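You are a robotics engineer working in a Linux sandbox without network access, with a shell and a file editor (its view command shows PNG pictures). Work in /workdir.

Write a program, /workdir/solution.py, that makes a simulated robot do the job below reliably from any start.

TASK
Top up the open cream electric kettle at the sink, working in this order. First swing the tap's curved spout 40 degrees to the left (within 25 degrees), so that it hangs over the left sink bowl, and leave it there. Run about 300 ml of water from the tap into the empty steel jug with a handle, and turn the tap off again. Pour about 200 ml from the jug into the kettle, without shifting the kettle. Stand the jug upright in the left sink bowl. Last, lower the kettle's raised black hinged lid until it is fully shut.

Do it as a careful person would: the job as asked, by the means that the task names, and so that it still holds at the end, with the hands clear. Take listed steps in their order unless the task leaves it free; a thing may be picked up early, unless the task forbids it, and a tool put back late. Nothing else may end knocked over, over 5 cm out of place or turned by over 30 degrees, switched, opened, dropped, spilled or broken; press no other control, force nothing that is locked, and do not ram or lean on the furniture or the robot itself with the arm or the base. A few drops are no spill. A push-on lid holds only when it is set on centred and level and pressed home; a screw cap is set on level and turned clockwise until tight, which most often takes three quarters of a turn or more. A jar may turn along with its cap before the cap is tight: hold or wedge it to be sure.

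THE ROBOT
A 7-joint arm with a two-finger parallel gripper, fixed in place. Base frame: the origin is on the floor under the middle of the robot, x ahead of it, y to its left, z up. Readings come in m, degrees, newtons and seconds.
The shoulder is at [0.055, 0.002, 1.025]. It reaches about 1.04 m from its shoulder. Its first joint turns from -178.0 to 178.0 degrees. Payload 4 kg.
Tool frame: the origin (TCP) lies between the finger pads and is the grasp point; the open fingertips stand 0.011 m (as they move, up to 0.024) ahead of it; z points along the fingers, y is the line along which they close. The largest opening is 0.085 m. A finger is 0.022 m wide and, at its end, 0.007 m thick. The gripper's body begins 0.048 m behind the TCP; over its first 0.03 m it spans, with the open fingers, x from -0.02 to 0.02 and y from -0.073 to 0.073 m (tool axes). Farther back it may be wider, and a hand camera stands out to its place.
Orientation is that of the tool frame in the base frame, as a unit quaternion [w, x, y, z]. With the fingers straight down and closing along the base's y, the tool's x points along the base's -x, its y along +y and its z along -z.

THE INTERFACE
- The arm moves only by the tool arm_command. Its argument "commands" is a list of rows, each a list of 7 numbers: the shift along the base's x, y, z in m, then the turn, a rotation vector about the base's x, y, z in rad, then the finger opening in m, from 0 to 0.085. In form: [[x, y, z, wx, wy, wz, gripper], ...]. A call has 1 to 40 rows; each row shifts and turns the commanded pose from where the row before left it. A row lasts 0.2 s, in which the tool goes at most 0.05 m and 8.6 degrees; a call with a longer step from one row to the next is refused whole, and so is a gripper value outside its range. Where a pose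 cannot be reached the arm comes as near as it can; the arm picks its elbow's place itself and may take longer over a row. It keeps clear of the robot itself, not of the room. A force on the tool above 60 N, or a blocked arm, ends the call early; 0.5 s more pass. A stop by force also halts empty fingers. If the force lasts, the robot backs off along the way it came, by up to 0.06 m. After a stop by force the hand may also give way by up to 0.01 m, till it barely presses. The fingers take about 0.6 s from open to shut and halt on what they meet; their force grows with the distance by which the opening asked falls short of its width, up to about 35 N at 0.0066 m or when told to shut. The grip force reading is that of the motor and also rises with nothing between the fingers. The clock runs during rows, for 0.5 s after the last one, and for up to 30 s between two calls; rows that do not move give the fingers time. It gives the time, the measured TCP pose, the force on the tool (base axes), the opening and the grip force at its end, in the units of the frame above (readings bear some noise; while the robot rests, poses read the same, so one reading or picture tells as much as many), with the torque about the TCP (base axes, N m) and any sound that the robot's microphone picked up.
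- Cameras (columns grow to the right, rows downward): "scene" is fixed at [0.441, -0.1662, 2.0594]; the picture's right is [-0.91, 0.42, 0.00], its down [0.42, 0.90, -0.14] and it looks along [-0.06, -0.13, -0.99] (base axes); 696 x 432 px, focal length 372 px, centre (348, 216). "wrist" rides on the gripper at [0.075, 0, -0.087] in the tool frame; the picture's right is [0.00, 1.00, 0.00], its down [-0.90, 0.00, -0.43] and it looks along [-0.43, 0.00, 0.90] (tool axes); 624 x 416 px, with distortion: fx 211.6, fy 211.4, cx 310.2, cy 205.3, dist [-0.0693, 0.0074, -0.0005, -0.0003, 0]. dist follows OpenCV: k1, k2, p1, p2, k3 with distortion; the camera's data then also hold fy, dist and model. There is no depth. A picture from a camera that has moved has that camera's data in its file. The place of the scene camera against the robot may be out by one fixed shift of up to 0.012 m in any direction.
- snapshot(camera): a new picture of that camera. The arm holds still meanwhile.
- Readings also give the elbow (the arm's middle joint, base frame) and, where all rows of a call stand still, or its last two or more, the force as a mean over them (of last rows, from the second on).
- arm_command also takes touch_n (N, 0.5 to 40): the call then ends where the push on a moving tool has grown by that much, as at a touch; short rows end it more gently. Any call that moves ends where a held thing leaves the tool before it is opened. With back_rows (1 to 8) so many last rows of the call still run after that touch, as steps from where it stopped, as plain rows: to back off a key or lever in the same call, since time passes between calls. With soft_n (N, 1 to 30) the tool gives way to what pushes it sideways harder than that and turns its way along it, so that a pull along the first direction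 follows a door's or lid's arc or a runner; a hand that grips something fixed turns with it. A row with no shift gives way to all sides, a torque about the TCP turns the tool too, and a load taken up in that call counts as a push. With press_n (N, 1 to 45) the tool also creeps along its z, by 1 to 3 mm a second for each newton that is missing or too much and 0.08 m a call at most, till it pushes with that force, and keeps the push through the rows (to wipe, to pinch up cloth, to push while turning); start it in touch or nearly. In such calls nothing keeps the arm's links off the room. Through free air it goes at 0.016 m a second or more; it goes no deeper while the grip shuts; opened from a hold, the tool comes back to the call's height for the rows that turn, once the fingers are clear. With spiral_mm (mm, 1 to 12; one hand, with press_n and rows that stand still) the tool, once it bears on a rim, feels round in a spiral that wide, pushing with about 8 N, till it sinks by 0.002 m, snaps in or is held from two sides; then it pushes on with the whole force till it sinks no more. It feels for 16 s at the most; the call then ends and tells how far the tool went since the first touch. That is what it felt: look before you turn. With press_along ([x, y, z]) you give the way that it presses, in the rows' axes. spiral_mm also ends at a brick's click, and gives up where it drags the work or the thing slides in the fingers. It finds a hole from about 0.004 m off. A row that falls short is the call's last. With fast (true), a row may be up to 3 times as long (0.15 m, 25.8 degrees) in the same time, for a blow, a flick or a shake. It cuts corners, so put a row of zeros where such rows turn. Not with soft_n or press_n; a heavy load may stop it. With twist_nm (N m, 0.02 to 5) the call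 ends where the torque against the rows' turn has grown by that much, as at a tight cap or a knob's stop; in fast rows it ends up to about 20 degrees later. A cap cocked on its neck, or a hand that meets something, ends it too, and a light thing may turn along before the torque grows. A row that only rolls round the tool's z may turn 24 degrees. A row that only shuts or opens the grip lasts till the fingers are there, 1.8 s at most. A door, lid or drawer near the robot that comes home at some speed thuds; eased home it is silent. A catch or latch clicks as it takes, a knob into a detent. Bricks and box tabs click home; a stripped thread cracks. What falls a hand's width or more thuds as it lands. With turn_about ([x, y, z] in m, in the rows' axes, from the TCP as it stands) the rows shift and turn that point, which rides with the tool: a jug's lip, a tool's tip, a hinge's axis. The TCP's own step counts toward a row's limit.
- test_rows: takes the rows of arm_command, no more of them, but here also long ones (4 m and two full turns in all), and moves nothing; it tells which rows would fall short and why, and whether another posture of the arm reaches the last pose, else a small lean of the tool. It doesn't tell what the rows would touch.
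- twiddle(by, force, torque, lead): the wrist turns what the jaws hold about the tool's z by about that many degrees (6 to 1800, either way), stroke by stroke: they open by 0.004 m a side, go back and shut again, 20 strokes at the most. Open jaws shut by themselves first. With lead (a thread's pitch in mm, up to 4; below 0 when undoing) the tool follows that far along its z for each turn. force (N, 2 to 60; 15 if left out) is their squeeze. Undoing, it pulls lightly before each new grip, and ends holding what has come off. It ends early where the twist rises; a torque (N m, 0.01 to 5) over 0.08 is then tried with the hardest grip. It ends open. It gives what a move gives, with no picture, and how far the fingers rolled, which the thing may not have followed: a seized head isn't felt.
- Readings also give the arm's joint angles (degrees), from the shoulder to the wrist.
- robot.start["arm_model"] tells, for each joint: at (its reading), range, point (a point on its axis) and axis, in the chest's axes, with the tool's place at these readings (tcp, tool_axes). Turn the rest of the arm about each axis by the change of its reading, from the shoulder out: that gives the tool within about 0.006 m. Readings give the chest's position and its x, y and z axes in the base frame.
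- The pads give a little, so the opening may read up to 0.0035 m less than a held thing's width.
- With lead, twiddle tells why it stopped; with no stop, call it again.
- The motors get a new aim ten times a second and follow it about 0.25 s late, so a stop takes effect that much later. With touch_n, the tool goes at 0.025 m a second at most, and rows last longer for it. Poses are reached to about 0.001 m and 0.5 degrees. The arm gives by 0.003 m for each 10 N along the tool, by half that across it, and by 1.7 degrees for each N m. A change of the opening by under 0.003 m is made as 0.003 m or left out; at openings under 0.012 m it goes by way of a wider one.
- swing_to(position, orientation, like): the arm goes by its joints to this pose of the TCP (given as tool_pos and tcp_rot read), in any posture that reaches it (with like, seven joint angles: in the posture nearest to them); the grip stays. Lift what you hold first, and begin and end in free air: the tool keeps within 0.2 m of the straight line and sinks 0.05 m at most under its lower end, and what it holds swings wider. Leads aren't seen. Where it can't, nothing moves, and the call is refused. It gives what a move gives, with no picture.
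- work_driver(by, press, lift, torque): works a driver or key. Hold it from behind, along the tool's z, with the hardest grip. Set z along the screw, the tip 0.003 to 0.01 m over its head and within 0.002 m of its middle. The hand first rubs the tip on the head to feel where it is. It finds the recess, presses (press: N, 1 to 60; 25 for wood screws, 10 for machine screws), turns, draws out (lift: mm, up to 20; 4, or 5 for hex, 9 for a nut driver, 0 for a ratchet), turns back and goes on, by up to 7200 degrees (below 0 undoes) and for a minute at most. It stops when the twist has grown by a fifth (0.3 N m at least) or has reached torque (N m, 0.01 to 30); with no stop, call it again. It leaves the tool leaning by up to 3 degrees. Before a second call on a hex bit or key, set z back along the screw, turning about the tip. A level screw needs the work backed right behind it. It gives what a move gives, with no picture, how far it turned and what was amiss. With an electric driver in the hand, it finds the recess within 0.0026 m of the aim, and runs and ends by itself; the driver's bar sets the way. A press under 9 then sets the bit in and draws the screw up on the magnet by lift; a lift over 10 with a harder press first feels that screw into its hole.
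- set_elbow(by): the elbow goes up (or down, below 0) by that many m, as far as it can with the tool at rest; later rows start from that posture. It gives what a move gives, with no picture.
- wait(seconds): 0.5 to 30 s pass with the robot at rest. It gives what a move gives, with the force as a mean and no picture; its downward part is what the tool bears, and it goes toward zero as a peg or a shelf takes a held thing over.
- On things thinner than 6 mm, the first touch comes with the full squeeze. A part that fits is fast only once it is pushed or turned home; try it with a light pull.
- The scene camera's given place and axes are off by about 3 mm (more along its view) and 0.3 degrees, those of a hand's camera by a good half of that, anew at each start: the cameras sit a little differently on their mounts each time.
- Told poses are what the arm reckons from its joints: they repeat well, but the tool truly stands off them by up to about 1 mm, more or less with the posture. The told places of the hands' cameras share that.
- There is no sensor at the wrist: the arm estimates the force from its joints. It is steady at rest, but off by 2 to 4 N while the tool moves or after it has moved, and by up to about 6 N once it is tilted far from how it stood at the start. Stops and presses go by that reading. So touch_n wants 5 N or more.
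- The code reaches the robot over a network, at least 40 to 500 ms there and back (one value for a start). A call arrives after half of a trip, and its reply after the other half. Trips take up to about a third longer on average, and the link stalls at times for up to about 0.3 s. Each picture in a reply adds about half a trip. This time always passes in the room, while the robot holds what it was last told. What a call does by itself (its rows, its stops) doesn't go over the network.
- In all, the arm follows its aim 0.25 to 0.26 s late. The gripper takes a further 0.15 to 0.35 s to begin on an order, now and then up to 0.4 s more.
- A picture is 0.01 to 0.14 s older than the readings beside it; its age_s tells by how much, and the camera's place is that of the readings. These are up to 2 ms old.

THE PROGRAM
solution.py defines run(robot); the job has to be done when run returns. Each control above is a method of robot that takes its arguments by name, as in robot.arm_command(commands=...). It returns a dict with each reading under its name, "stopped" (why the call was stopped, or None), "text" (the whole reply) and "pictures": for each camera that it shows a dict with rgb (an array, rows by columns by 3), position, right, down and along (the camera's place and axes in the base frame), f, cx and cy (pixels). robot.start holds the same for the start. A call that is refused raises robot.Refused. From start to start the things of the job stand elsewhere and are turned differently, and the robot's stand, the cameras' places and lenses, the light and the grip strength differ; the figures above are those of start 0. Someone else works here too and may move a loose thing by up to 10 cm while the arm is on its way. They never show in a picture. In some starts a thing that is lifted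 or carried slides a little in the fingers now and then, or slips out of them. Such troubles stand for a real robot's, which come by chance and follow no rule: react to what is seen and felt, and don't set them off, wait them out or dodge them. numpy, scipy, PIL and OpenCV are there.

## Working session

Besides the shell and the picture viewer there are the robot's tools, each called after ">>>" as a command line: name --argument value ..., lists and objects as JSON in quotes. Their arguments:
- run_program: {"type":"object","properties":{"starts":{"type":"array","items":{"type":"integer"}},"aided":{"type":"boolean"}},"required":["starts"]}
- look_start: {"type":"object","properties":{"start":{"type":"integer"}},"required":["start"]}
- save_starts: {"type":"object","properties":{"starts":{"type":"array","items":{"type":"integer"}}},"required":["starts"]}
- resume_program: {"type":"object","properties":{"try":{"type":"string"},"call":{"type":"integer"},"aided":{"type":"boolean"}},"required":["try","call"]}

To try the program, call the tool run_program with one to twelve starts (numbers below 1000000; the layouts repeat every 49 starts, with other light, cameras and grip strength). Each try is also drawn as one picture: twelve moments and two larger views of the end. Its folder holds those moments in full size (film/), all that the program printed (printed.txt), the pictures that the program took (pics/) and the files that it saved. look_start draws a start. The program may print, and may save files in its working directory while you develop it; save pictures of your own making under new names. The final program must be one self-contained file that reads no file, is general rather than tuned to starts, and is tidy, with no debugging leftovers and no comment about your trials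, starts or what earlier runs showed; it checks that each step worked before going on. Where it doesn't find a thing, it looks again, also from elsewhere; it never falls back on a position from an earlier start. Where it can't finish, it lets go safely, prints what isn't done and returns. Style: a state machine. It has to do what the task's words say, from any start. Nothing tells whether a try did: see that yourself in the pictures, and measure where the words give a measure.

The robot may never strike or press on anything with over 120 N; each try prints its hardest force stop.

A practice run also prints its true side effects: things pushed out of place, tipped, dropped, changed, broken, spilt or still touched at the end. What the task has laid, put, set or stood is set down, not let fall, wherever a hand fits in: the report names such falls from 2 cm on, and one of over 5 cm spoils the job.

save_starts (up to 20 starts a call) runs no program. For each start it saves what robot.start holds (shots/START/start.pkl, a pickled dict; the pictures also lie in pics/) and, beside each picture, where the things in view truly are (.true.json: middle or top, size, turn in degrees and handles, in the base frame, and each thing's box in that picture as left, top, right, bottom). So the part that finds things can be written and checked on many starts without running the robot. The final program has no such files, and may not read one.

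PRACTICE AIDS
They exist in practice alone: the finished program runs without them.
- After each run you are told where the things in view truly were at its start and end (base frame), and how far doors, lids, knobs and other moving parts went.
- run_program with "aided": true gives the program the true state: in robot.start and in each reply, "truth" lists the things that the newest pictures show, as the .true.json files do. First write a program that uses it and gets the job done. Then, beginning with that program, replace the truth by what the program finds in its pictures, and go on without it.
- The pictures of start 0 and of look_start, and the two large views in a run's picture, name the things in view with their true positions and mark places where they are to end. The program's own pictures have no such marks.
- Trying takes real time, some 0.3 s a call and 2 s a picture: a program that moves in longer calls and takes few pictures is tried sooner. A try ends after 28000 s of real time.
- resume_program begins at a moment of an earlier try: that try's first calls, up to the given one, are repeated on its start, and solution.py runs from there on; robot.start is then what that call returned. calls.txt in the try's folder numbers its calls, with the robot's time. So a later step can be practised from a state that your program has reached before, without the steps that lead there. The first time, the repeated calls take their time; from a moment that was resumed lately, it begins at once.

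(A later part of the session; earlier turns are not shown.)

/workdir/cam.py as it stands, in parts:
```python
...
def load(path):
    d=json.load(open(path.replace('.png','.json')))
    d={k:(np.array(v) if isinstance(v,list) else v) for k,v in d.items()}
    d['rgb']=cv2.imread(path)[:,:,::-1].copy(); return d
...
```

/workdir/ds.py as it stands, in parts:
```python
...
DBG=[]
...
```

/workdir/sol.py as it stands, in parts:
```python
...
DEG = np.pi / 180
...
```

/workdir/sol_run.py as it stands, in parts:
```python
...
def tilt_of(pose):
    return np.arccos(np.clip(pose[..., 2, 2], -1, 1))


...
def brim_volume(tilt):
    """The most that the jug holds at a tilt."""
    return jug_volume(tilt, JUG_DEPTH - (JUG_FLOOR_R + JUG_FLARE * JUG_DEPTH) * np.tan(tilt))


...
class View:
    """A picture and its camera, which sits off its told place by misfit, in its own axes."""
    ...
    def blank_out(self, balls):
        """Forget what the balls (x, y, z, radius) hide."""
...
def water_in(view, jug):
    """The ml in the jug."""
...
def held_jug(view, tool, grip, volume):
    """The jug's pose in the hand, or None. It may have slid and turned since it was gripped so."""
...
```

```bash
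cd /workdir; cat src/b_see.py
```

```text
# ---------------------------------------------------------------- pictures

CHANNELS = {"bright": [1 / 3] * 3, "blue": [-1, 0, 1], "black": [-1.05, -0.05, 0.95]}


class View:
    """A picture and its camera, which sits off its told place by misfit, in its own axes."""

    def __init__(self, picture, misfit=np.zeros(3)):
        self.light = np.log(np.float32(picture["rgb"]) + 12)
        self.axes = np.array([picture["right"], picture["down"], picture["along"]])
        self.position = picture["position"] + misfit @ self.axes
        self.focal = np.array([picture["f"], picture.get("fy", picture["f"])])
        self.centre = np.array([picture["cx"], picture["cy"]])
        self.distortion = np.array(picture.get("dist", np.zeros(5)), float)
        self.images = {}

    def blank_out(self, balls):
        """Forget what the balls (x, y, z, radius) hide."""
        pixels = np.stack(np.indices(self.light.shape[:2])[::-1], -1)
        flat = cv2.undistortPoints(((pixels - self.centre) / self.focal).reshape(-1, 1, 2),
                                   np.eye(3), self.distortion)
        rays = vec(*flat[:, 0].T, 1.0).reshape(self.light.shape) @ self.axes
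        rays /= norm(rays)[..., None]
        for toward, radius in zip(balls[:, :3] - self.position, balls[:, 3]):
            if norm(toward) > radius + 0.012:
                self.light[rays @ toward > np.sqrt(toward @ toward - radius ** 2)] = np.nan
        self.images.clear()
        return self

    def project(self, points):
        """The pixels of points; those far out of sight get pixels off the picture."""
        x, y, z = np.moveaxis((points - self.position) @ self.axes.T, -1, 0)
        x, y = x / np.maximum(z, 1e-6), y / np.maximum(z, 1e-6)
        r2 = x * x + y * y
        k1, k2, p1, p2, k3 = self.distortion
        scale = 1 + r2 * (k1 + r2 * (k2 + r2 * k3)) + 2 * (p2 * x + p1 * y)
        bent = np.stack([x * scale + p2 * r2, y * scale + p1 * r2], -1)
        return np.where(r2[..., None] < 4.5, bent * self.focal + self.centre, -100.0)

    def read(self, points, channel, blur=1.0):
        """A channel of the log picture, blurred by so many pixels; nan where it is not seen."""
        if (channel, blur) not in self.images:
            size = 2 * int(2 * blur + 0.5) + 1
            sharp = self.light @ np.float32(CHANNELS[channel])
            self.images[channel, blur] = cv2.GaussianBlur(sharp, (size, size), blur)
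        pixels = np.moveaxis(self.project(points), -1, 0)[::-1]
        return ndimage.map_coordinates(self.images[channel, blur], pixels, order=1, cval=np.nan)

    def pixel_size(self, point):
        return norm(point - self.position) / self.focal[0]


class Line:
    """A line on a thing: points along it, and the directions out across it.

    Its tests rate each point from -1 to 1, for each of the thing's poses.
    """

    def __init__(self, points, across):
        self.points, self.across = points, across

    def probe(self, view, poses, width, sides, channel="bright"):
        """The picture at so many widths beside the line; a width is 1.5 pixels at least."""
        pixel = view.pixel_size(carry(poses, np.nan_to_num(self.points)).mean((0, 1)))
        width = max(width, 1.5 * pixel)
        blur = max(round(0.8 * width / pixel) / 2, 0.5)
        return [view.read(carry(poses, self.points + side * width * self.across), channel, blur)
                for side in sides]

    def edge(self, view, poses, width):
        """Is it brighter outside of the line than inside?"""
        inside, outside = self.probe(view, poses, width, (-1, 1))
        return saturate(outside - inside, 0.4)

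    def lip(self, view, poses, width):
        """Is the line brighter than its inside?"""
        inside, on = self.probe(view, poses, width, (-1, 0))
        return saturate(on - inside, 0.3)

    def ridge(self, view, poses, width):
        """Is the line brighter than both of its sides?"""
        inside, on, outside = self.probe(view, poses, width, (-1, 0, 1))
        return saturate(on - (inside + outside) / 2 - np.abs(inside - outside) / 4, 0.15)

    def shore(self, view, poses, width):
        """Is it bluer inside of the line than outside? Water is bluer than steel."""
        inside, outside = self.probe(view, poses, width, (-1, 1), "blue")
        return saturate(inside - outside, 0.1)


def trace(corners, count):
    """The line through the corners; its outside is to the right."""
    corners = np.array(corners)
    marks = np.concatenate([[0], np.cumsum(norm(np.diff(corners, axis=0)))])
    ends = np.transpose([np.interp(np.linspace(0, marks[-1], 2 * count + 1), marks, column)
                         for column in corners.T])
    across = np.cross(np.diff(ends[::2], axis=0), Z)
    return Line(ends[1::2], across / norm(across)[:, None])


def saturate(contrast, scale):
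    return contrast / (np.abs(contrast) + scale)


def support(*ratings, doubt=0.3):
    """The mean of the ratings that are in sight, discounted where these are few."""
    ratings = np.concatenate(ratings, -1)
    seen = np.isfinite(ratings).sum(-1)
    return np.nansum(ratings, -1) / (seen + doubt * (ratings.shape[-1] - seen))


def peaks(score, guesses, apart, count):
    """The best guesses, each of which differs from the better ones by more than apart."""
    parts = np.array_split(guesses, len(guesses) // 2000 + 1)
    guesses, best = guesses[np.argsort(-np.concatenate([score(part) for part in parts]))], []
    while len(best) < count and len(guesses):
        best.append(guesses[0])
        guesses = guesses[(np.abs(guesses - guesses[0]) > apart).any(-1)]
    return best


def climb(score, guesses, spread, rounds=10):
    """The numbers near one of the guesses that score best, and their score.

    Each round samples around the best tenth of the last one (the cross-entropy method).
    """
    random, tops = np.random.default_rng(0), []
    for guess in guesses:
        covariance = np.diag(np.square(spread))
        for _ in range(rounds):
            steps = random.multivariate_normal(0 * guess, covariance, 60 * len(guess))
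            steps = steps[np.argsort(-score(guess + steps))[:len(steps) // 10]]
            guess, covariance = guess + steps.mean(0), steps.T @ steps / len(steps)
        tops.append(guess)
    scores = [score(top[None])[0] for top in tops]
    return tops[np.argmax(scores)], max(scores)


# ---------------------------------------------------------------- finding things

def bowl_edge(bowl):
    around = heading((np.arange(65) + 0.5) * np.pi / 32)
    corners = bowl + (BOWL_HALF - BOWL_CORNER) * np.sign(around[:, :2])
    return trace(vec(*corners.T, BOWL_EDGE_Z) + BOWL_CORNER * around, 56)


def kettle_rim():
    angles = np.arange(55, 306)
    radii = np.interp(np.abs(angles - 180), [0, 5, 10, 15, 20, 25, 30, 45],
                      [0.0778, 0.0764, 0.072, 0.067, 0.0628, 0.0593, 0.058, KETTLE_R])
    return trace(radii[:, None] * heading(angles * DEG), 60)


BOWL_EDGES = [bowl_edge(LEFT_BOWL), bowl_edge(RIGHT_BOWL)]
JUG_RIM = Line(ring(JUG_R), ring(1.0))
JUG_WIRES = [trace([[0.061, y, -0.008], [0.073, y, -0.010]], 5) for y in (-0.0078, 0.0078)]
KETTLE_MOUTH, KETTLE_RIM = Line(ring(KETTLE_R), ring(1.0)), kettle_rim()
LID_POINTS = np.vstack([ring(0.02, 0.002, 6), ring(0.04, 0.002, 14)]) + LID_MIDDLE * X


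def sink_from_afar(views, shoulder):
    """The sink's pose, roughly, or None. The robot stands somewhere before it."""
    def pose(numbers):
        x, y, yaw = np.transpose(numbers)
        return planar(*shoulder[:2], 0.0, yaw) @ shift(vec(x, y, 0.0))

    def score(width):
        return lambda numbers: support(*(bowl.edge(view, pose(numbers), width)
                                         for view in views for bowl in BOWL_EDGES))
    guesses = combinations(np.arange(0.6, 1.01, 0.03), np.arange(-0.45, 0.2, 0.03),
                           np.arange(-100, 61, 2.5) * DEG).T
    guesses = peaks(score(0.02), guesses, [0.06, 0.15, 10 * DEG], 4)
    numbers, best = climb(score(0.006), guesses, [0.015, 0.015, 1.2 * DEG])
    return pose(numbers) if best > 0.35 else None


def sink_from_near(views, sink):
    """The sink's pose and the misfit of the hand's camera, from views turned differently."""
    def pose(numbers):
        x, y, yaw = np.transpose(numbers[..., :3])
        return sink @ planar(x + LEFT_BOWL[0], y, 0.0, yaw) @ shift(-LEFT_BOWL[0] * X)

    def score(width):
        def rate(numbers):
            misfit = numbers[:, 3:]
            seen = support(*(bowl.edge(view, shift(-misfit @ view.axes) @ pose(numbers), width)
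                             for view in views for bowl in BOWL_EDGES))
            return seen - 0.002 * norm(misfit / [0.0015, 0.0015, 0.003]) ** 2
        return rate
    numbers, _ = climb(score(0.008), [np.zeros(6)], [0.008, 0.008, 0.01, 0.001, 0.001, 0.002], 6)
    numbers, best = climb(score(0.0035), [numbers], [0.002, 0.002, 0.003, 0.001, 0.001, 0.002])
    if best < 0.4:
        raise Setback("the bowls do not show clearly")
    return pose(numbers), numbers[3:]


def jug_rim(view, sink, near=None):
    """The middle of the standing jug's rim, on or by the rack or in the left bowl, or None."""
    flat = combinations(np.arange(-0.52, 0.0, 0.004), np.arange(0.0, 0.95, 0.004)).T
    beside = flat[(flat[:, 0] < -0.05) & (flat[:, 1] > 0.35)]
    in_bowl = flat[bowl_depth(flat, LEFT_BOWL) > JUG_R]
    feet = np.vstack([vec(*beside.T, RACK_Z), vec(*beside.T, DECK_Z), vec(*in_bowl.T, BOWL_Z)])
    spots = carry(sink, feet + JUG_HEIGHT * Z)
    if near is not None:
        spots = spots[norm(spots - near) < 0.13]
    if not len(spots):
        return None

    def rough(places):
        return (support(JUG_RIM.lip(view, shift(places), 0.004))
                + 0.5 * support(JUG_RIM.ridge(view, shift(places), 0.004)))

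    def fine(places):
        return support(JUG_RIM.ridge(view, shift(places), 0.002))
    rim, best = climb(fine, peaks(rough, spots, 0.006, 5), [0.0015, 0.0015, 0.001])
    debug('jug', best)
    return rim if best > 0.35 else None


def handle_yaw(view, rim):
    """Which way the standing jug's handle points, from a view straight down on it."""
    yaws = np.arange(0, 360, 1.5) * DEG
    jugs = shift(rim) @ turn(Z, yaws)
    scores = support(*(wire.ridge(view, jugs, 0.005) for wire in JUG_WIRES), doubt=1.0)
    debug('handle', scores.max(), scores[np.abs(wrap(yaws - yaws[np.argmax(scores)])) > 25 * DEG].max())
    return yaws[np.argmax(scores)]


def water_score(view, jugs, levels, width):
    """How well the water's edge shows at these levels, as far as the mouth lets it be seen."""
    up, around = jugs[:, None, 2, :3], ring(1.0)
    slope = up * [1, 1, 0] / up[..., 2:]
    steepness = np.maximum(norm(slope), 1e-6)[..., None]
    rise = (slope * around).sum(-1, keepdims=True)
    depth = levels[:, None, None] - rise * JUG_FLOOR_R
    up_the_wall = (Z + JUG_FLARE * around) / (1 + JUG_FLARE * rise)
    points = (JUG_FLOOR_R * around - JUG_DEPTH * Z
              + depth * np.where(depth > 0, up_the_wall, slope / steepness ** 2))
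    across = np.where(depth > 0, around, slope / steepness)
    across = across - (across * up).sum(-1, keepdims=True) * up
    eye = carry(inverse(jugs), view.position[None])
    mouth = points + (eye - points) * points[..., 2:] / (points - eye)[..., 2:]
    seen = (norm(mouth) < JUG_R - 0.006) & (points[..., 2] < 0)
    line = Line(np.where(seen[..., None], points, np.nan), across / (norm(across)[..., None] + 1e-9))
    return support(line.shore(view, jugs, width), doubt=0.5)


def water_in(view, jug):
    """The ml in the jug."""
    tilt = tilt_of(jug)
    levels = np.arange(jug_level(tilt, 0.0), JUG_DEPTH, 0.00025)
    scores = water_score(view, np.broadcast_to(jug, (len(levels), 4, 4)), levels, 0.0015)
    debug('water', scores.max())
    return jug_volume(tilt, levels[np.argmax(scores)]) if scores.max() > 0.2 else 0.0


def held_jug(view, tool, grip, volume):
    """The jug's pose in the hand, or None. It may have slid and turned since it was gripped so."""
    def pose(numbers):
        return tool @ shift(numbers[..., :3]) @ spin(numbers[..., 3:5] @ grip[:3, :2].T) @ grip

    def score(width):
        def rate(numbers):
            jugs = pose(numbers)
            change = np.log1p((numbers[:, :5] / ([0.002] * 3 + [2 * DEG] * 2)) ** 2).sum(-1)
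            off_the_fingers = (numbers[:, 1] / 0.002) ** 2
            return (support(JUG_RIM.ridge(view, jugs, width), doubt=0.6) - 0.004 * change
                    - 0.02 * off_the_fingers + water_score(view, jugs, level + numbers[:, 5], width))
        return rate
    level = jug_level(tilt_of(tool @ grip), volume)
    x, z, pitch = combinations(np.arange(-0.024, 0.019, 0.003), np.arange(-0.009, 0.046, 0.003),
                               np.arange(-30, 31, 3) * DEG)
    guesses = np.column_stack([x, 0 * x, z, np.outer(pitch, grip[1, :2]), 0 * x])
    guesses = [np.zeros(6)] + peaks(score(0.004), guesses, [0.006] * 3 + [8 * DEG] * 3, 3)
    numbers, _ = climb(score(0.004), guesses, [0.002, 0.002, 0.002, 2 * DEG, 2 * DEG, 0.006], 6)
    numbers, _ = climb(score(0.002), [numbers], [0.001, 0.001, 0.001, DEG, DEG, 0.002], 12)
    clear = support(JUG_RIM.ridge(view, pose(numbers)[None], 0.002), doubt=0.6)[0]
    debug('held', clear, numbers[:3] * 1e3, numbers[3:5] / DEG)
    return inverse(tool) @ pose(numbers) if clear > 0.25 else None


def kettle_score(view, kettles, width):
    """How well the kettle's rim and its raised lid show."""
    around = view.read(carry(kettles.mean(0), ring(0.15)), "black")
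    usual = np.median(around[np.isfinite(around)]) if np.isfinite(around).any() else np.nan
    lid = view.read(carry(kettles @ lid_frame(LID_OPEN), LID_POINTS), "black") - usual
    return (support(KETTLE_RIM.ridge(view, kettles, width)) + support(KETTLE_RIM.lip(view, kettles, width))
            + 0.6 * support(saturate(lid, 0.1)))


def open_kettle(view, sink):
    """The pose of the open kettle in the right bowl, or None."""
    def pose(numbers):
        x, y, z, yaw = np.transpose(numbers)
        return sink @ planar(x, y, KETTLE_Z + z, yaw)

    def mouth(numbers):
        return (support(KETTLE_MOUTH.lip(view, pose(numbers), 0.004))
                + 0.3 * support(KETTLE_MOUTH.shore(view, pose(numbers), 0.012)))

    def whole(width):
        return lambda numbers: kettle_score(view, pose(numbers), width) - (numbers[:, 2] / 0.02) ** 2
    spots = combinations(np.arange(-0.45, 0.0, 0.004), np.arange(-0.4, -0.05, 0.004), [0], [0]).T
    turns = combinations([-0.003, 0, 0.003], [-0.003, 0, 0.003], [0], np.arange(0, 360, 8) * DEG).T
    guesses = np.vstack([spot + turns for spot in peaks(mouth, spots, 0.008, 30)])
    guesses = peaks(whole(0.004), guesses, [0.008, 0.008, 1, 20 * DEG], 8)
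    numbers, best = climb(whole(0.003), guesses, [0.002, 0.002, 0.002, 4 * DEG])
    debug('kettle', best, numbers[2] * 1e3)
    return pose(numbers * [1, 1, 0, 1]) if best > 0.92 else None


def agreed(readings, expected):
    """A volume from the first reading that agrees with the expected one or with an earlier one."""
    earlier = [expected]
    for reading in readings:
        debug('reading', reading, 'expected', expected)
        for other in earlier:
            if abs(reading - other) < 30:
                return (2 * reading + other) / 3
        earlier.append(reading)
    raise Setback("the water's level does not show clearly")


def debug(*values):
    pass
```

```bash
cd /workdir; ls runs | tail -30; d=$(ls -d runs/*253* | tail -1); echo $d; ls $d; cat $d/printed.txt; cat $d/dbg.txt | cut -c1-200
```

```text
013_start108
013_start109
013_start83
013_start85
014_start104
015_start200
015_start201
016_start200
017_start200
018_start200
019_start202
019_start203
019_start204
020_start204
021_start204
022_start204
023_start204
023_start205
023_start206
024_start207
024_start208
024_start209
024_start211
024_start214
024_start231
025_start207
025_start210
025_start212
025_start213
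025_start253
runs/025_start253
calls.txt
dbg.txt
film
film.png
log.pkl
log.txt
pics
printed.txt
sol_used.py
solution.py
view_01.pkl
view_02.pkl
view_03.pkl
view_04.pkl
view_05.pkl
view_06.pkl
view_07.pkl
view_08.pkl
Trying to stand the jug in the left bowl: found no clear way to set the jug down.
Trying to stand the jug in the left bowl: found no clear way to set the jug down.
Trying to stand the jug in the left bowl: found no clear way to set the jug down.
Trying to stand the jug in the left bowl: found no clear way to set the jug down.
Trying to stand the jug in the left bowl: found no clear way to set the jug down.
Trying to stand the jug in the left bowl: found no clear way to set the jug down.
Trying to stand the jug in the left bowl: found no clear way to set the jug down.
Ran about 0 ml and poured about 0 ml.
Not done: run the water into the jug; pour into the kettle; stand the jug in the left bowl; shut the lid.
== survey call 0 t=0 in_jug 0 poured 0 flow 38.0 swing 0.0
view 1 call 1 t=0 w=0.0853 survey scene 
    jug 0.865
view 2 call 6 t=13 w=0.0853 survey.look_at wrist  sink [ 4.  4.  0. -0.] jug [  -9.   -8.    3. -148.]
view 3 call 10 t=24 w=0.0853 survey.look_at wrist  sink [ 4.  4.  0. -0.] jug [  -9.   -8.    3. -148.]
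    kettle 1.2 1.636
== swing_spout call 10 t=24 in_jug 0 poured 0 flow 38.0 swing 0.0
== find_jug call 18 t=48 in_jug 0 poured 0 flow 38.0 swing 40.1
view 4 call 21 t=54 w=0.0848 find_jug.look_at wrist  sink [-1. -1.  0. -0.] jug [  -9.   -8.    3. -148.] kettle [3. 2. 0. 1.]
    jug 0.633
    handle 0.834 0.277
== fetch_jug call 21 t=54 in_jug 0 poured 0 flow 38.0 swing 40.1
view 5 call 24 t=61 w=0.0403 fetch_jug.pick_up wrist  sink [-1. -1.  0. -0.] jug [ 1.  0.  0. -1.] kettle [3. 2. 0. 1.]
    jug 0.629
view 6 call 28 t=68 w=0.0063 fetch_jug.pick_up.check_grip wrist  sink [-1. -1.  0. -0.] jug [ 3. -1.  2.  1.] kettle [3. 2. 0. 1.]
    held 0.403 [ 1.855  0.178 -0.428] [1.798 0.1  ]
view 7 call 30 t=71 w=0.0063 fetch_jug.pick_up.check_grip wrist  sink [-1. -1.  0. -0.] jug [ 3. -0.  2.  1.] kettle [3. 2. 0. 1.]
    held 0.375 [1.404 0.015 0.767] [ 0.988 -0.024]
== place_jug call 30 t=71 in_jug 0 poured 0 flow 38.0 swing 40.1
view 8 call 33 t=82 w=0.0044 place_jug.check_grip wrist  sink [-1. -1.  0. -0.] jug [  5.  -2.  13. -10.] kettle [3. 2. 0. 1.]
    held 0.297 [-0.5    1.799  3.221] [-1.181 14.32 ]
!! NoWay('found no clear way to set the jug down')
== recover call 33 t=82 in_jug 0 poured 0 flow 38.0 swing 40.1
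== place_jug call 33 t=82 in_jug 0 poured 0 flow 38.0 swing 40.1
!! NoWay('found no clear way to set the jug down')
== recover call 33 t=82 in_jug 0 poured 0 flow 38.0 swing 40.1
== place_jug call 33 t=82 in_jug 0 poured 0 flow 38.0 swing 40.1
!! NoWay('found no clear way to set the jug down')
== recover call 33 t=82 in_jug 0 poured 0 flow 38.0 swing 40.1
== place_jug call 33 t=82 in_jug 0 poured 0 flow 38.0 swing 40.1
!! NoWay('found no clear way to set the jug down')
== recover call 33 t=82 in_jug 0 poured 0 flow 38.0 swing 40.1
== place_jug call 33 t=82 in_jug 0 poured 0 flow 38.0 swing 40.1
!! NoWay('found no clear way to set the jug down')
== recover call 33 t=82 in_jug 0 poured 0 flow 38.0 swing 40.1
== place_jug call 33 t=82 in_jug 0 poured 0 flow 38.0 swing 40.1
!! NoWay('found no clear way to set the jug down')
== recover call 33 t=82 in_jug 0 poured 0 flow 38.0 swing 40.1
== place_jug call 33 t=82 in_jug 0 poured 0 flow 38.0 swing 40.1
!! NoWay('found no clear way to set the jug down')
== place_jug call 33 t=82 in_jug 0 poured 0 flow 38.0 swing 40.1
!! NoWay('found no clear way to set the jug down')
```

```bash
cd /workdir; cat mock.py; cat logbot.py
```

```text
import pickle,json,time,sys,numpy as np
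import sol
from sol import *
np.set_printoptions(precision=3,suppress=True,linewidth=200)
def T(truth):
    d={t['name']:t for t in truth}; o={}
    if 'tap spout' in d and 'left sink bowl' in d: o['sink']=planar(*d['tap spout']['pivot'][:2],0,(d['left sink bowl']['yaw']+90)*DEG)
    if 'steel jug' in d:
        j=d['steel jug']; c=j['centre']+0.0185*heading(j['yaw']*DEG); o['jug']=planar(c[0],c[1],c[2]+0.049,j['yaw']*DEG+np.pi)
    if 'kettle' in d:
        j=d['kettle']; c=j['centre']-0.032*heading(j['yaw']*DEG); o['kettle']=planar(c[0],c[1],KETTLE_Z,j['yaw']*DEG)
    return o
def truth(s): return json.load(open(f'/workdir/shots/{s%49}/pics/000_scene.true.json'))['things']
class Mock:
    class Refused(Exception): pass
    def __init__(s,k):
        s.start=pickle.load(open(f'/workdir/shots/{k}/start.pkl','rb')); s.k=Kinematics(s.start); s.q=np.radians(s.start['joint angles']); s.aim=s.k.forward(s.q)[0]; s.t=0; s.n=0; s.least=1; s.sw=0
    def read(s):
        P=s.k.forward(s.q)[0]; s.n+=1
        return {'stopped':None,'time':s.t,'tool_pos':place(P),'tcp_rot':np.roll(Rotation.from_matrix(P[:3,:3]).as_quat(),1),'joint angles':np.degrees(s.q),'finger_gap':0.007}
    def arm_command(s,commands,**k):
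        for r in commands:
            assert norm(np.array(r[:3]))<=0.05 and norm(np.array(r[3:6]))<=8.6*DEG
            p=place(s.aim)+r[:3]; s.aim=spin(r[3:6])@s.aim; s.aim[:3,3]=p; s.q=np.clip(s.k.approach(s.q,s.aim)[0],s.k.low,s.k.high); s.t+=0.2
        s.t+=0.6; return s.read()
    def swing_to(s,position,orientation,like):
        s.aim=shift(position); s.aim[:3,:3]=Rotation.from_quat(np.roll(orientation,-1)).as_matrix()
        q=s.k.approach(np.radians(like),s.aim)[0]; s.least=min(s.least,s.arm.posture_clearance(np.linspace(s.q,q,30)).min()); s.sw+=1; s.t+=1+np.abs(q-s.q).max()/0.5; s.q=q; return s.read()
def pv(arm,t,d,s,h=8*DEG): return plan_view(arm,t,outward(arm,t),d,s,h)
def whole(k,rand=False):
    m=Mock(k); room=Room(); t=T(truth(k)); room.sink,room.jug,room.kettle=t['sink'],t['jug'],t['kettle']; m.arm=arm=Arm(m,room); log=[]; T0=time.time()
    if rand:
        r=np.random.default_rng(rand); room.kettle=room.sink@planar(r.uniform(-.39,-.12),r.uniform(-.32,-.13),KETTLE_Z,r.uniform(-3.14,3.14)); room.jug=room.sink@planar(r.uniform(-.33,-.17),r.uniform(.42,.77),1.009,r.uniform(-3.14,3.14))
    st='view'
    try:
        arm.transfer(*pv(arm,place(room.sink@shift([-0.25,-0.22,0.84])),0.36,5*DEG)); log.append(m.n)
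        st='swing'; q,g=plan_swing(arm); arm.gap=0.06; arm.transfer(q,backed(g[0],0.08)); arm.move(*g,backed(g[-1],0.08)); room.swing=SPOUT_SWING
        st='view2'; arm.gap=WIDE; arm.transfer(*pv(arm,place(room.jug),0.22,0.))
        st='fetch'; spot=stream_foot(room.swing)[:2]; q,p=plan_fetch(arm,spot); log.append('D %.2f flean %.0f'%(norm((place(room.jug)-arm.kinematics.shoulder)[:2]),180-tilt_of(p)/DEG)); arm.gap=ASTRIDE; arm.transfer(q,raised(p,OVER_RIM)); grip=inverse(p)@room.jug; arm.move(p,lifted(room,room.jug)@inverse(grip)); arm.grip=grip
        st='down'; r=plan_set_down(arm,[spot]); arm.move(*r,raised(r[-1],-0.015)); room.jug=arm.aim@grip; arm.move(raised(arm.aim,0.07))
        st='v'; arm.gap=WIDE; arm.transfer(*pv(arm,place(room.jug),0.22,0.)); st='lever'; q,pitch=plan_lever(arm); arm.gap=0.03; arm.transfer(q,backed(lever_grip(room,pitch,0.),0.09)); log.append(round(pitch/DEG))
        st='view3'; arm.gap=WIDE; arm.transfer(*pv(arm,place(room.jug),0.14,38*DEG,28*DEG)); st='kview'; arm.transfer(*pv(arm,place(room.kettle),0.3,5*DEG))
        st='take'; t0=time.time(); q,p,like=plan_take(arm); log.append('%.1fs'%(time.time()-t0)); arm.gap=ASTRIDE; arm.transfer(q,raised(p,OVER_RIM)); arm.move(p,raised(p,0.04)); grip=arm.grip=inverse(p)@room.jug
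        st='pour'; arm.move(*[j@inverse(grip) for j in way_up(room,yaw_of(room.jug))]); P=plan_pour(arm,like); r=P.way_there(arm.aim@grip); sol.debug=lambda *a:log.append('look %.2f %.2f'%a[1:]); arm.move(plan_lookout(arm,P)); arm.move(*r,P.hand(40*DEG),P.hand(55*DEG),P.hand(72*DEG))
        log.append('lean %.0f drop %.3f-%.3f gam %.0f vsLid %.0f'%(180-tilt_of(p)/DEG,P.numbers[2]+P.numbers[3]/np.tan(50*DEG),P.numbers[2]+P.numbers[3]/np.tan(70*DEG),wrap(P.around-bearing(place(inverse(grip))))/DEG,wrap(P.numbers[1]-yaw_of(room.kettle))/DEG)); log.append((m.q/DEG).round())
        arm.move(P.hand(55*DEG),P.hand(40*DEG),*r[::-1])
        st='stand'; r=plan_set_down(arm,JUG_SPOTS); arm.move(*r,raised(r[-1],-0.015)); room.jug=arm.aim@grip; arm.move(raised(arm.aim,0.07))
        log.append('end %.2f'%place(inverse(room.sink)@room.jug)[0]); st='lid'; q,r=plan_lid(arm); arm.gap=SHUT; arm.transfer(q,r[0]); arm.move(*r); log.append('lidlean %.0f'%(180-tilt_of(r[0])/DEG))
        st='ok'
    except Setback as e: log.append('FAIL '+st+': '+str(e))
    print(k,rand,'t=%.0f cpu %.1f least %.3f swings %d'%(m.t,time.time()-T0,m.least,m.sw),*log,flush=True)
if __name__=='__main__':
    for k in eval(sys.argv[1]): whole(*(k if isinstance(k,tuple) else (k,)))
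import pickle, time, numpy as np
class Log:
    """dev: wraps the robot and writes each call and its reply to log.txt / log.pkl"""
    def __init__(s,r): s._r=r; s._n=0; s._f=open('log.txt','w'); s._p=open('log.pkl','wb'); s.start=r.start; s.Refused=r.Refused
    def __getattr__(s,name):
        f=getattr(s._r,name)
        def g(**k):
            s._n+=1; t0=time.time()
            try: r=f(**k)
            except s.Refused as e: print(s._n,name,'REFUSED',e,k if name=='swing_to' else '',file=s._f,flush=True); raise
            a={x:(('%d rows gap %.3f'%(len(y),y[-1][-1])) if x=='commands' else (np.round(y,3).tolist() if isinstance(y,list) else y)) for x,y in k.items()}
            lines=[l for l in r['text'].split('\n') if not l.startswith(('chest','elbow','torque','joints allow','tcp_rot'))]
            print(s._n,name,'%.1fs'%(time.time()-t0),a,' | '.join(lines)[:420],file=s._f,flush=True)
            pickle.dump((s._n,name,k,{x:y for x,y in r.items() if x!='pictures'}),s._p); s._p.flush()
            return r
        return g
def read(d):
    f=open(d+'/log.pkl','rb'); o=[]
    while True:
        try: o.append(pickle.load(f))
        except EOFError: return o
```

```bash
cd /workdir; d=runs/025_start253; sed -n 22,45p $d/log.txt | cut -c1-380; cat ds.py; cat t14.py
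```

```text
22 arm_command 7.0s {'commands': '3 rows gap 0.040'} time: 59.3 | tool_pos: [0.7436, 0.0519, 1.1261] | force: [-0.8, -1.5, -1.9] | mean force: [-0.86, -1.54, -1.97] | finger_gap: 0.0403 | gripper_force: 0.0 | joint angles: [3.9, 43.9, -0.9, 29.0, 0.6, 89.6, 0.2]
23 swing_to 2.6s {'position': [0.769, 0.002, 1.058], 'orientation': [0.01, 0.986, -0.062, 0.156], 'like': [1.139, 45.748, -0.093, 38.035, 2.713, 78.412, -8.556]} time: 60.6 | tool_pos: [0.7685, 0.0015, 1.0586] | force: [0.0, -0.1, -1.3] | finger_gap: 0.0403 | gripper_force: 0.1 | joint angles: [1.8, 45.6, 2.0, 38.3, 1.0, 78.2, -7.9]
24 snapshot 1.7s {'camera': 'wrist'} taken
25 arm_command 5.9s {'commands': '16 rows gap 0.040', 'touch_n': 8} time: 64.7 | tool_pos: [0.7681, 0.002, 0.9883] | force: [1.0, -0.5, -2.3] | finger_gap: 0.0403 | gripper_force: 0.1 | joint angles: [1.2, 45.7, -0.1, 50.9, 2.9, 65.6, -9.2]
26 arm_command 5.9s {'commands': '3 rows gap 0.000'} time: 66.5 | tool_pos: [0.7683, 0.0025, 0.9894] | force: [0.0, -0.1, 0.6] | mean force: [0.27, -0.28, -0.9] | finger_gap: 0.0067 | gripper_force: 22.4 | joint angles: [0.7, 45.5, -0.5, 51.0, 2.4, 65.4, -9.0]
27 arm_command 5.4s {'commands': '5 rows gap 0.000'} time: 68.1 | tool_pos: [0.7685, 0.0023, 1.0176] | force: [1.5, 0.4, -4.5] | finger_gap: 0.0063 | gripper_force: 22.8 | joint angles: [1.3, 45.4, 0.1, 46.1, 2.9, 70.7, -9.0]
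28 snapshot 1.7s {'camera': 'wrist'} taken
29 arm_command 5.9s {'commands': '8 rows gap 0.000'} time: 70.9 | tool_pos: [0.7682, 0.0022, 1.0884] | force: [-0.7, 1.8, -5.9] | finger_gap: 0.0063 | gripper_force: 22.6 | joint angles: [1.4, 46.9, 0.3, 30.1, 2.6, 85.2, -8.2]
30 snapshot 2.7s {'camera': 'wrist'} taken
31 arm_command 25.5s {'commands': '40 rows gap 0.000'} time: 81.1 | tool_pos: [0.4628, -0.2855, 0.8032] | force: [1.4, 0.9, -2.9] | finger_gap: 0.0044 | gripper_force: 20.3 | joint angles: [-7.8, 46.5, 28.0, 93.0, -3.2, 47.7, -99.2]
32 arm_command 4.8s {'commands': '4 rows gap 0.000'} time: 82.4 | tool_pos: [0.5026, -0.3299, 0.7638] | force: [1.3, 3.3, -3.0] | finger_gap: 0.0044 | gripper_force: 20.9 | joint angles: [-13.0, 55.5, 26.5, 80.6, -5.3, 50.8, -97.5]
33 snapshot 1.7s {'camera': 'wrist'} taken
34 arm_command 10.7s {'commands': '40 rows gap 0.000', 'touch_n': 6} time: 86.7 | tool_pos: [0.5031, -0.3301, 0.7292] | force: [1.5, 0.8, -1.4] | finger_gap: 0.0044 | gripper_force: 20.5 | joint angles: [-13.8, 58.5, 24.9, 81.5, -5.2, 46.2, -98.8] | stopped in row 10: the force on the tool changed by as much as was asked; the commanded pose now lies on the row's line, as far al
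35 arm_command 4.6s {'commands': '3 rows gap 0.040'} time: 89.0 | tool_pos: [0.5024, -0.3298, 0.7278] | force: [1.4, 1.3, 0.8] | mean force: [1.1, 1.22, 0.16] | finger_gap: 0.0399 | gripper_force: 0.1 | joint angles: [-13.7, 58.8, 24.9, 81.0, -5.1, 46.8, -98.8]
36 arm_command 3.0s {'commands': '6 rows gap 0.040'} time: 90.8 | tool_pos: [0.5025, -0.3297, 0.7985] | force: [1.4, -0.5, -2.1] | finger_gap: 0.0399 | gripper_force: 0.0 | joint angles: [-12.9, 52.1, 26.6, 80.1, -3.9, 54.1, -97.5]
import glob,pickle,sys,numpy as np,cv2
sys.path.insert(0,'/workdir')
import sol
from sol import *
from mock import T
np.set_printoptions(precision=4,suppress=True,linewidth=200)
def views(pat,tag=None,cam=None):
    for f in sorted(glob.glob('/workdir/runs/'+pat+'/view_*.pkl')):
        d=pickle.load(open(f,'rb')); d['name']=f.split('runs/')[1].replace('_start','_').replace('/view_',':')[:-4]
        if (tag is None or any(d['tag'].endswith(t) for t in tag.split('|'))) and (cam is None or d['cam']==cam):
            d['v']=View(d['pic']).blank_out(d['balls']); d['v'].rgb=d['pic']['rgb']; d['T']=T(list(d['known'].values())); yield d
def sheet(ims,labels=None,cols=4,scale=1,out='/workdir/v/m.png',gamma=1):
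    o=[]
    for k,im in enumerate(ims):
        if im.ndim==2: im=np.dstack([im]*3)
        im=np.ascontiguousarray((255*(np.clip(im,0,255)/255.)**gamma).astype(np.uint8)[:,:,::-1])
        if scale!=1: im=cv2.resize(im,None,fx=scale,fy=scale,interpolation=cv2.INTER_AREA if scale<1 else cv2.INTER_CUBIC)
        if labels: cv2.putText(im,labels[k],(3,13),0,0.45,(0,255,255),1)
        o.append(im)
    h=max(i.shape[0] for i in o); w=max(i.shape[1] for i in o); M=np.zeros((h*((len(o)+cols-1)//cols),w*cols,3),np.uint8)
    for k,i in enumerate(o): M[k//cols*h:k//cols*h+i.shape[0],k%cols*w:k%cols*w+i.shape[1]]=i
    cv2.imwrite(out,M)
def draw(v,pts,im=None,col=(0,255,0),s=1):
    im=np.ascontiguousarray(v.rgb.copy()) if im is None else im
    for p in v.project(pts.reshape(-1,3)): cv2.circle(im,(int(round(((p[0]+.5)*s-.5)*16)),int(round(((p[1]+.5)*s-.5)*16))),6,col,-1,cv2.LINE_AA,4)
    return im
def crop(v,p,half,size=260,im=None):
    im=v.rgb if im is None else im
    c=v.project(p); s=size/(2*half)
    M=np.array([[s,0,size/2-s*c[0]],[0,s,size/2-s*c[1]]]); return cv2.warpAffine(im,M,(size,size),flags=cv2.INTER_CUBIC)
def scene(k):
    st=pickle.load(open(f'/workdir/shots/{k}/start.pkl','rb'))
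    class R: start=st
    arm=sol.Arm(R,sol.Room()); import mock,json
    v=View(st['pictures']['scene']).blank_out(arm.balls()); v.rgb=st['pictures']['scene']['rgb']; return v,arm,T(json.load(open(f'/workdir/shots/{k}/pics/000_scene.true.json'))['things'])
def err(a,b):
    e=inverse(b)@a; return np.append(place(e)*1e3,yaw_of(e)/DEG)
MIS=pickle.load(open('/workdir/v/misfit.pkl','rb'))
def cal(d):
    v=View(d['pic'],d.get('misfit',MIS.get(d['name'][:-3],np.zeros(3)))).blank_out(d['balls']); v.rgb=d['pic']['rgb']; return v
DBG=[]
sol.debug=lambda *a: DBG.append(a)
def dbg():
    s=' '.join(str(np.round(x,2)) if not isinstance(x,str) else x for a in DBG for x in a); DBG.clear(); return s
from ds import *
from logbot import read
import sys
for a in sys.argv[1:]:
  for r in sorted(glob.glob('/workdir/runs/'+a)):
    L=read(r); print(r[-12:],'grip N %.0f'%max(x[3].get('gripper_force',0) for x in L))
    for f in sorted(glob.glob(r+'/view_*.pkl')):
        d=pickle.load(open(f,'rb'))
        if not d['tag'].endswith('check_grip'): continue
        j=[t for t in d['truth'] if t['name']=='steel jug']
        if j: print('   ',f[-6:-4],'%-14s'%d['tag'][:14],'lean %.0f'%(180-tilt_of(d['tool'])/DEG),'centre',(carry(inverse(d['tool']),np.array([j[0]['centre']]))[0]*1e3).round(0),'tilt',j[0].get('tilt'),'foot',j[0].get('foot_top_z'))
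```

View /workdir/runs/025_start253/film.png

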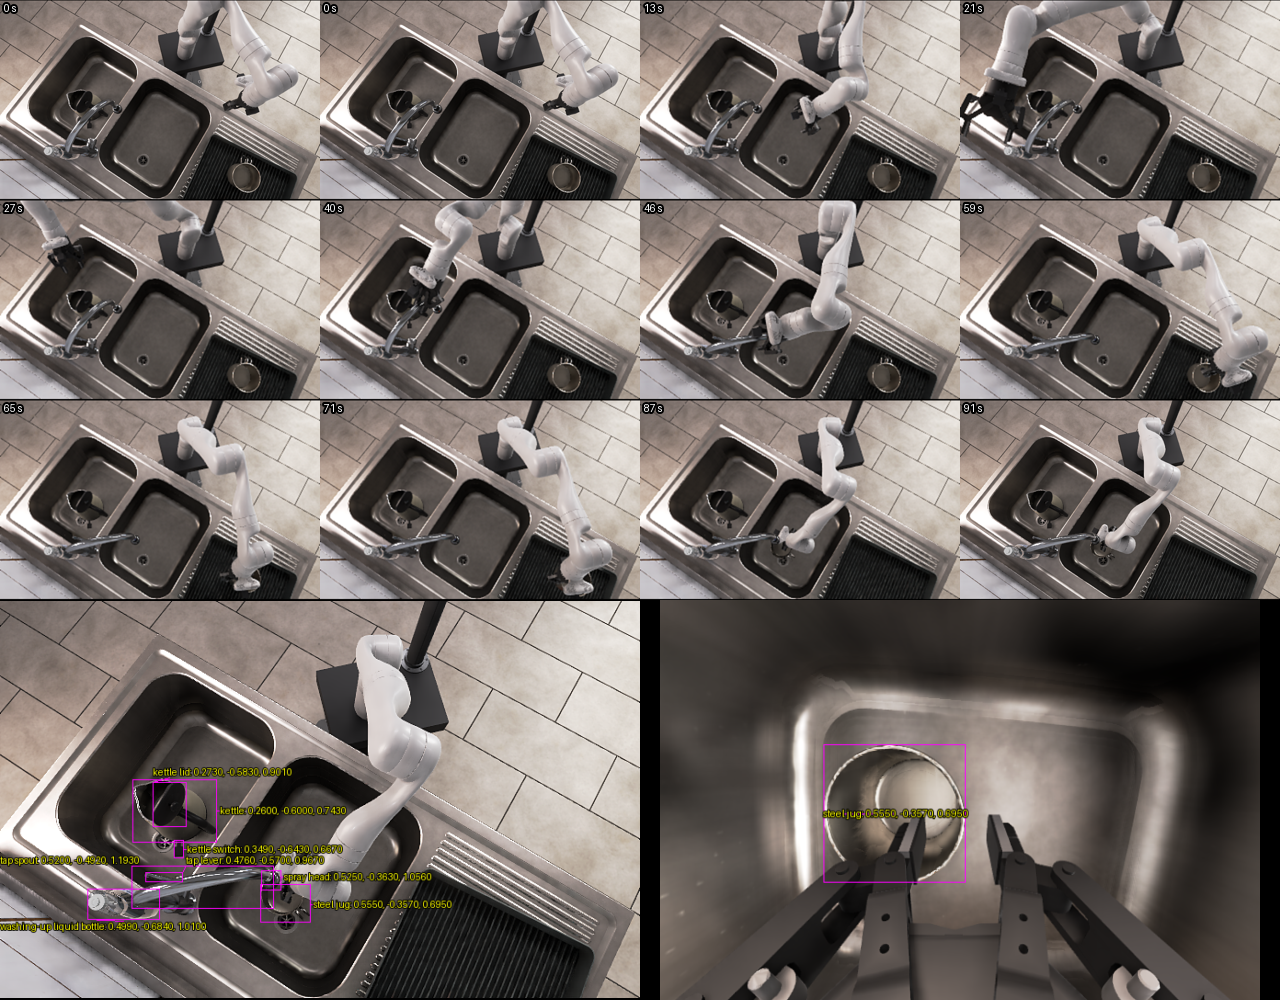

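```bash
cd /workdir; for d in runs/02[345]_start*; do echo $d; grep -A12 "== pour" $d/dbg.txt | grep -v "^view" | cut -c1-120 | head -6; done
```

```text
runs/023_start204
== pour call 89 t=249 in_jug 289 poured 0 flow 33.2 swing 40.2
    held 0.522 [-1.288 -0.527  6.944] [-1.793 -0.362]
    held 0.5 [0.282 3.233 0.017] [1.753 0.302]
    water 0.383
    reading 93.123 expected 89.343
== place_jug call 95 t=266 in_jug 92 poured 197 flow 33.2 swing 40.2
runs/023_start205
== pour call 113 t=309 in_jug 301 poured 0 flow 30.4 swing 39.8
    held 0.541 [ 0.563 -0.738  3.732] [1.006 0.168]
    held 0.525 [ 2.062  1.727 -1.117] [-1.115 -1.747]
    water 0.399
    reading 98.234 expected 100.539
== place_jug call 119 t=325 in_jug 99 poured 202 flow 30.4 swing 39.8
runs/023_start206
== pour call 98 t=270 in_jug 292 poured 0 flow 33.4 swing 39.9
    held 0.543 [-0.452  3.039  7.711] [ 2.108 -2.171]
    held 0.508 [ 1.419 -0.886  1.036] [-0.703 -0.133]
    water 0.354
    reading 95.894 expected 92.365
== place_jug call 104 t=285 in_jug 95 poured 198 flow 33.4 swing 39.9
runs/024_start207
runs/024_start208
== pour call 84 t=270 in_jug 292 poured 0 flow 33.4 swing 39.9
    held 0.5 [-1.075 -1.724  1.221] [ 0.576 -0.128]
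    held 0.529 [ 1.598 -5.059 -9.78 ] [-2.828  3.682]
    water 0.294
    reading 87.858 expected 92.365
== place_jug call 90 t=287 in_jug 89 poured 203 flow 33.4 swing 39.9
runs/024_start209
== pour call 107 t=294 in_jug 291 poured 0 flow 32.3 swing 40.0
    held 0.436 [-0.153 -8.495  6.845] [-0.298  2.929]
    held 0.49 [ 1.519  7.551 -6.04 ] [-2.38  -2.704]
    water 0.339
    reading 94.386 expected 91.034
== place_jug call 113 t=309 in_jug 93 poured 198 flow 32.3 swing 40.0
runs/024_start211
== pour call 89 t=245 in_jug 297 poured 0 flow 33.2 swing 39.8
    held 0.395 [-0.597 -0.782  3.172] [-0.548 -0.782]
    held 0.37 [0.096 1.139 0.57 ] [0.68  0.459]
    water 0.393
    reading 98.884 expected 96.801
== place_jug call 95 t=262 in_jug 98 poured 199 flow 33.2 swing 39.8
runs/024_start214
== pour call 104 t=262 in_jug 295 poured 0 flow 32.9 swing 39.6
    held 0.545 [-1.259  0.334  2.835] [ 0.306 -0.392]
    held 0.528 [-0.314 -2.003 -0.187] [-0.474  0.948]
    water 0.397
    reading 97.843 expected 94.626
== place_jug call 110 t=277 in_jug 97 poured 198 flow 32.9 swing 39.6
runs/024_start231
== pour call 85 t=232 in_jug 293 poured 0 flow 33.2 swing 39.5
    held 0.526 [-0.078  1.08   2.795] [-0.158  0.278]
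    held 0.523 [ 0.523 -0.935 -0.771] [-1.384  0.807]
    water 0.38
    reading 96.73 expected 93.106
== place_jug call 91 t=248 in_jug 96 poured 198 flow 33.2 swing 39.5
runs/025_start207
== pour call 98 t=251 in_jug 297 poured 0 flow 33.2 swing 39.9
    held 0.461 [-0.588  0.19   2.397] [-0.788 -0.233]
    held 0.449 [ 0.878 -0.999 -1.795] [ 1.155 -1.4  ]
    water 0.335
    reading 103.707 expected 96.801
== place_jug call 104 t=266 in_jug 101 poured 195 flow 33.2 swing 39.9
runs/025_start210
== pour call 102 t=271 in_jug 291 poured 0 flow 32.3 swing 39.8
    held 0.469 [-2.168  0.337  0.987] [1.581 0.463]
    held 0.457 [-1.785 -0.342 -0.637] [1.001 1.185]
    water 0.327
    reading 90.968 expected 91.034
== place_jug call 108 t=287 in_jug 91 poured 200 flow 32.3 swing 39.8
runs/025_start212
== pour call 102 t=269 in_jug 289 poured 0 flow 33.0 swing 39.8
    held 0.475 [2.758 1.436 3.349] [0.201 1.456]
    held 0.465 [2.852 0.675 2.476] [1.045 1.769]
    water 0.193
    reading 0.0 expected 89.047
    held 0.465 [2.865 0.004 1.375] [1.803 2.098]
runs/025_start213
== pour call 143 t=401 in_jug 295 poured 0 flow 32.7 swing 39.8
    held 0.545 [-0.226 -0.835  1.937] [-0.594 -0.426]
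    held 0.54 [ 0.193 -1.104  0.78 ] [-1.049 -1.855]
    water 0.346
    reading 121.661 expected 95.385
== place_jug call 149 t=418 in_jug 113 poured 182 flow 32.7 swing 39.8
runs/025_start253
```

```bash
cd /workdir; export OMP_NUM_THREADS=1 OPENBLAS_NUM_THREADS=1; cat > t19.py <<'E'
from ds import *
import sys
for r in sorted(glob.glob('/workdir/runs/02[345]_start*')):
    out=[]
    for f in sorted(glob.glob(r+'/view_*.pkl')):
        d=pickle.load(open(f,'rb'))
        if not d['tag'].startswith('pour'): continue
        v=View(d['pic'],d['misfit']).blank_out(d['balls'])
        g=held_jug(v,d['tool'],d['grip'],d['in_jug']); DBG.clear()
        j=[t for t in d['truth'] if t['name']=='steel jug']
        out.append('assumed %.1f fit %.1f true %s in %.0f read %.0f |'%(tilt_of(d['tool']@d['grip'])/DEG,tilt_of(d['tool']@g)/DEG,j[0].get('tilt') if j else None,d['in_jug'],water_in(v,d['tool']@g)))
    print(r[-12:],*out)
print([ (t,round(brim_volume(t*DEG))) for t in range(40,80,3)])
E
python3 t19.py
```

```text
023_start204 assumed 39.7 fit 38.5 true 41 in 289 read 297 | assumed 39.6 fit 40.6 true 41 in 89 read 96 |
023_start205 assumed 39.7 fit 39.4 true 41 in 301 read 304 | assumed 39.7 fit 39.8 true 42 in 101 read 103 |
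023_start206 assumed 39.8 fit 38.7 true 42 in 292 read 292 | assumed 39.9 fit 40.4 true 42 in 92 read 95 |
024_start207
024_start208 assumed 39.7 fit 39.1 true 43 in 292 read 296 | assumed 40.1 fit 39.3 true 43 in 92 read 69 |
024_start209 assumed 39.7 fit 42.4 true 43 in 291 read 270 | assumed 40.1 fit 39.9 true 42 in 91 read 100 |
024_start211 assumed 39.9 fit 40.0 true 41 in 297 read 293 | assumed 40.1 fit 40.4 true 42 in 97 read 99 |
024_start214 assumed 39.9 fit 39.7 true 41 in 295 read 283 | assumed 40.1 fit 40.8 true 42 in 95 read 98 |
024_start231 assumed 40.0 fit 40.6 true 42 in 293 read 270 | assumed 39.8 fit 41.0 true 41 in 93 read 97 |
025_start207 assumed 39.7 fit 39.9 true 41 in 297 read 254 | assumed 40.2 fit 41.8 true 42 in 97 read 104 |
025_start210 assumed 39.6 fit 41.2 true 42 in 291 read 257 | assumed 40.3 fit 41.7 true 42 in 91 read 91 |
025_start212 assumed 40.0 fit 39.7 true 38 in 289 read 267 | assumed 40.1 fit 38.9 true 38 in 89 read 0 | assumed 35.0 fit 33.0 true 33 in 89 read 118 |
025_start213 assumed 39.9 fit 39.2 true 40 in 295 read 279 | assumed 40.1 fit 38.4 true 39 in 95 read 122 |
025_start253
[(40, 443), (43, 398), (46, 353), (49, 310), (52, 271), (55, 234), (58, 200), (61, 169), (64, 141), (67, 115), (70, 91), (73, 70), (76, 51), (79, 34)]
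```

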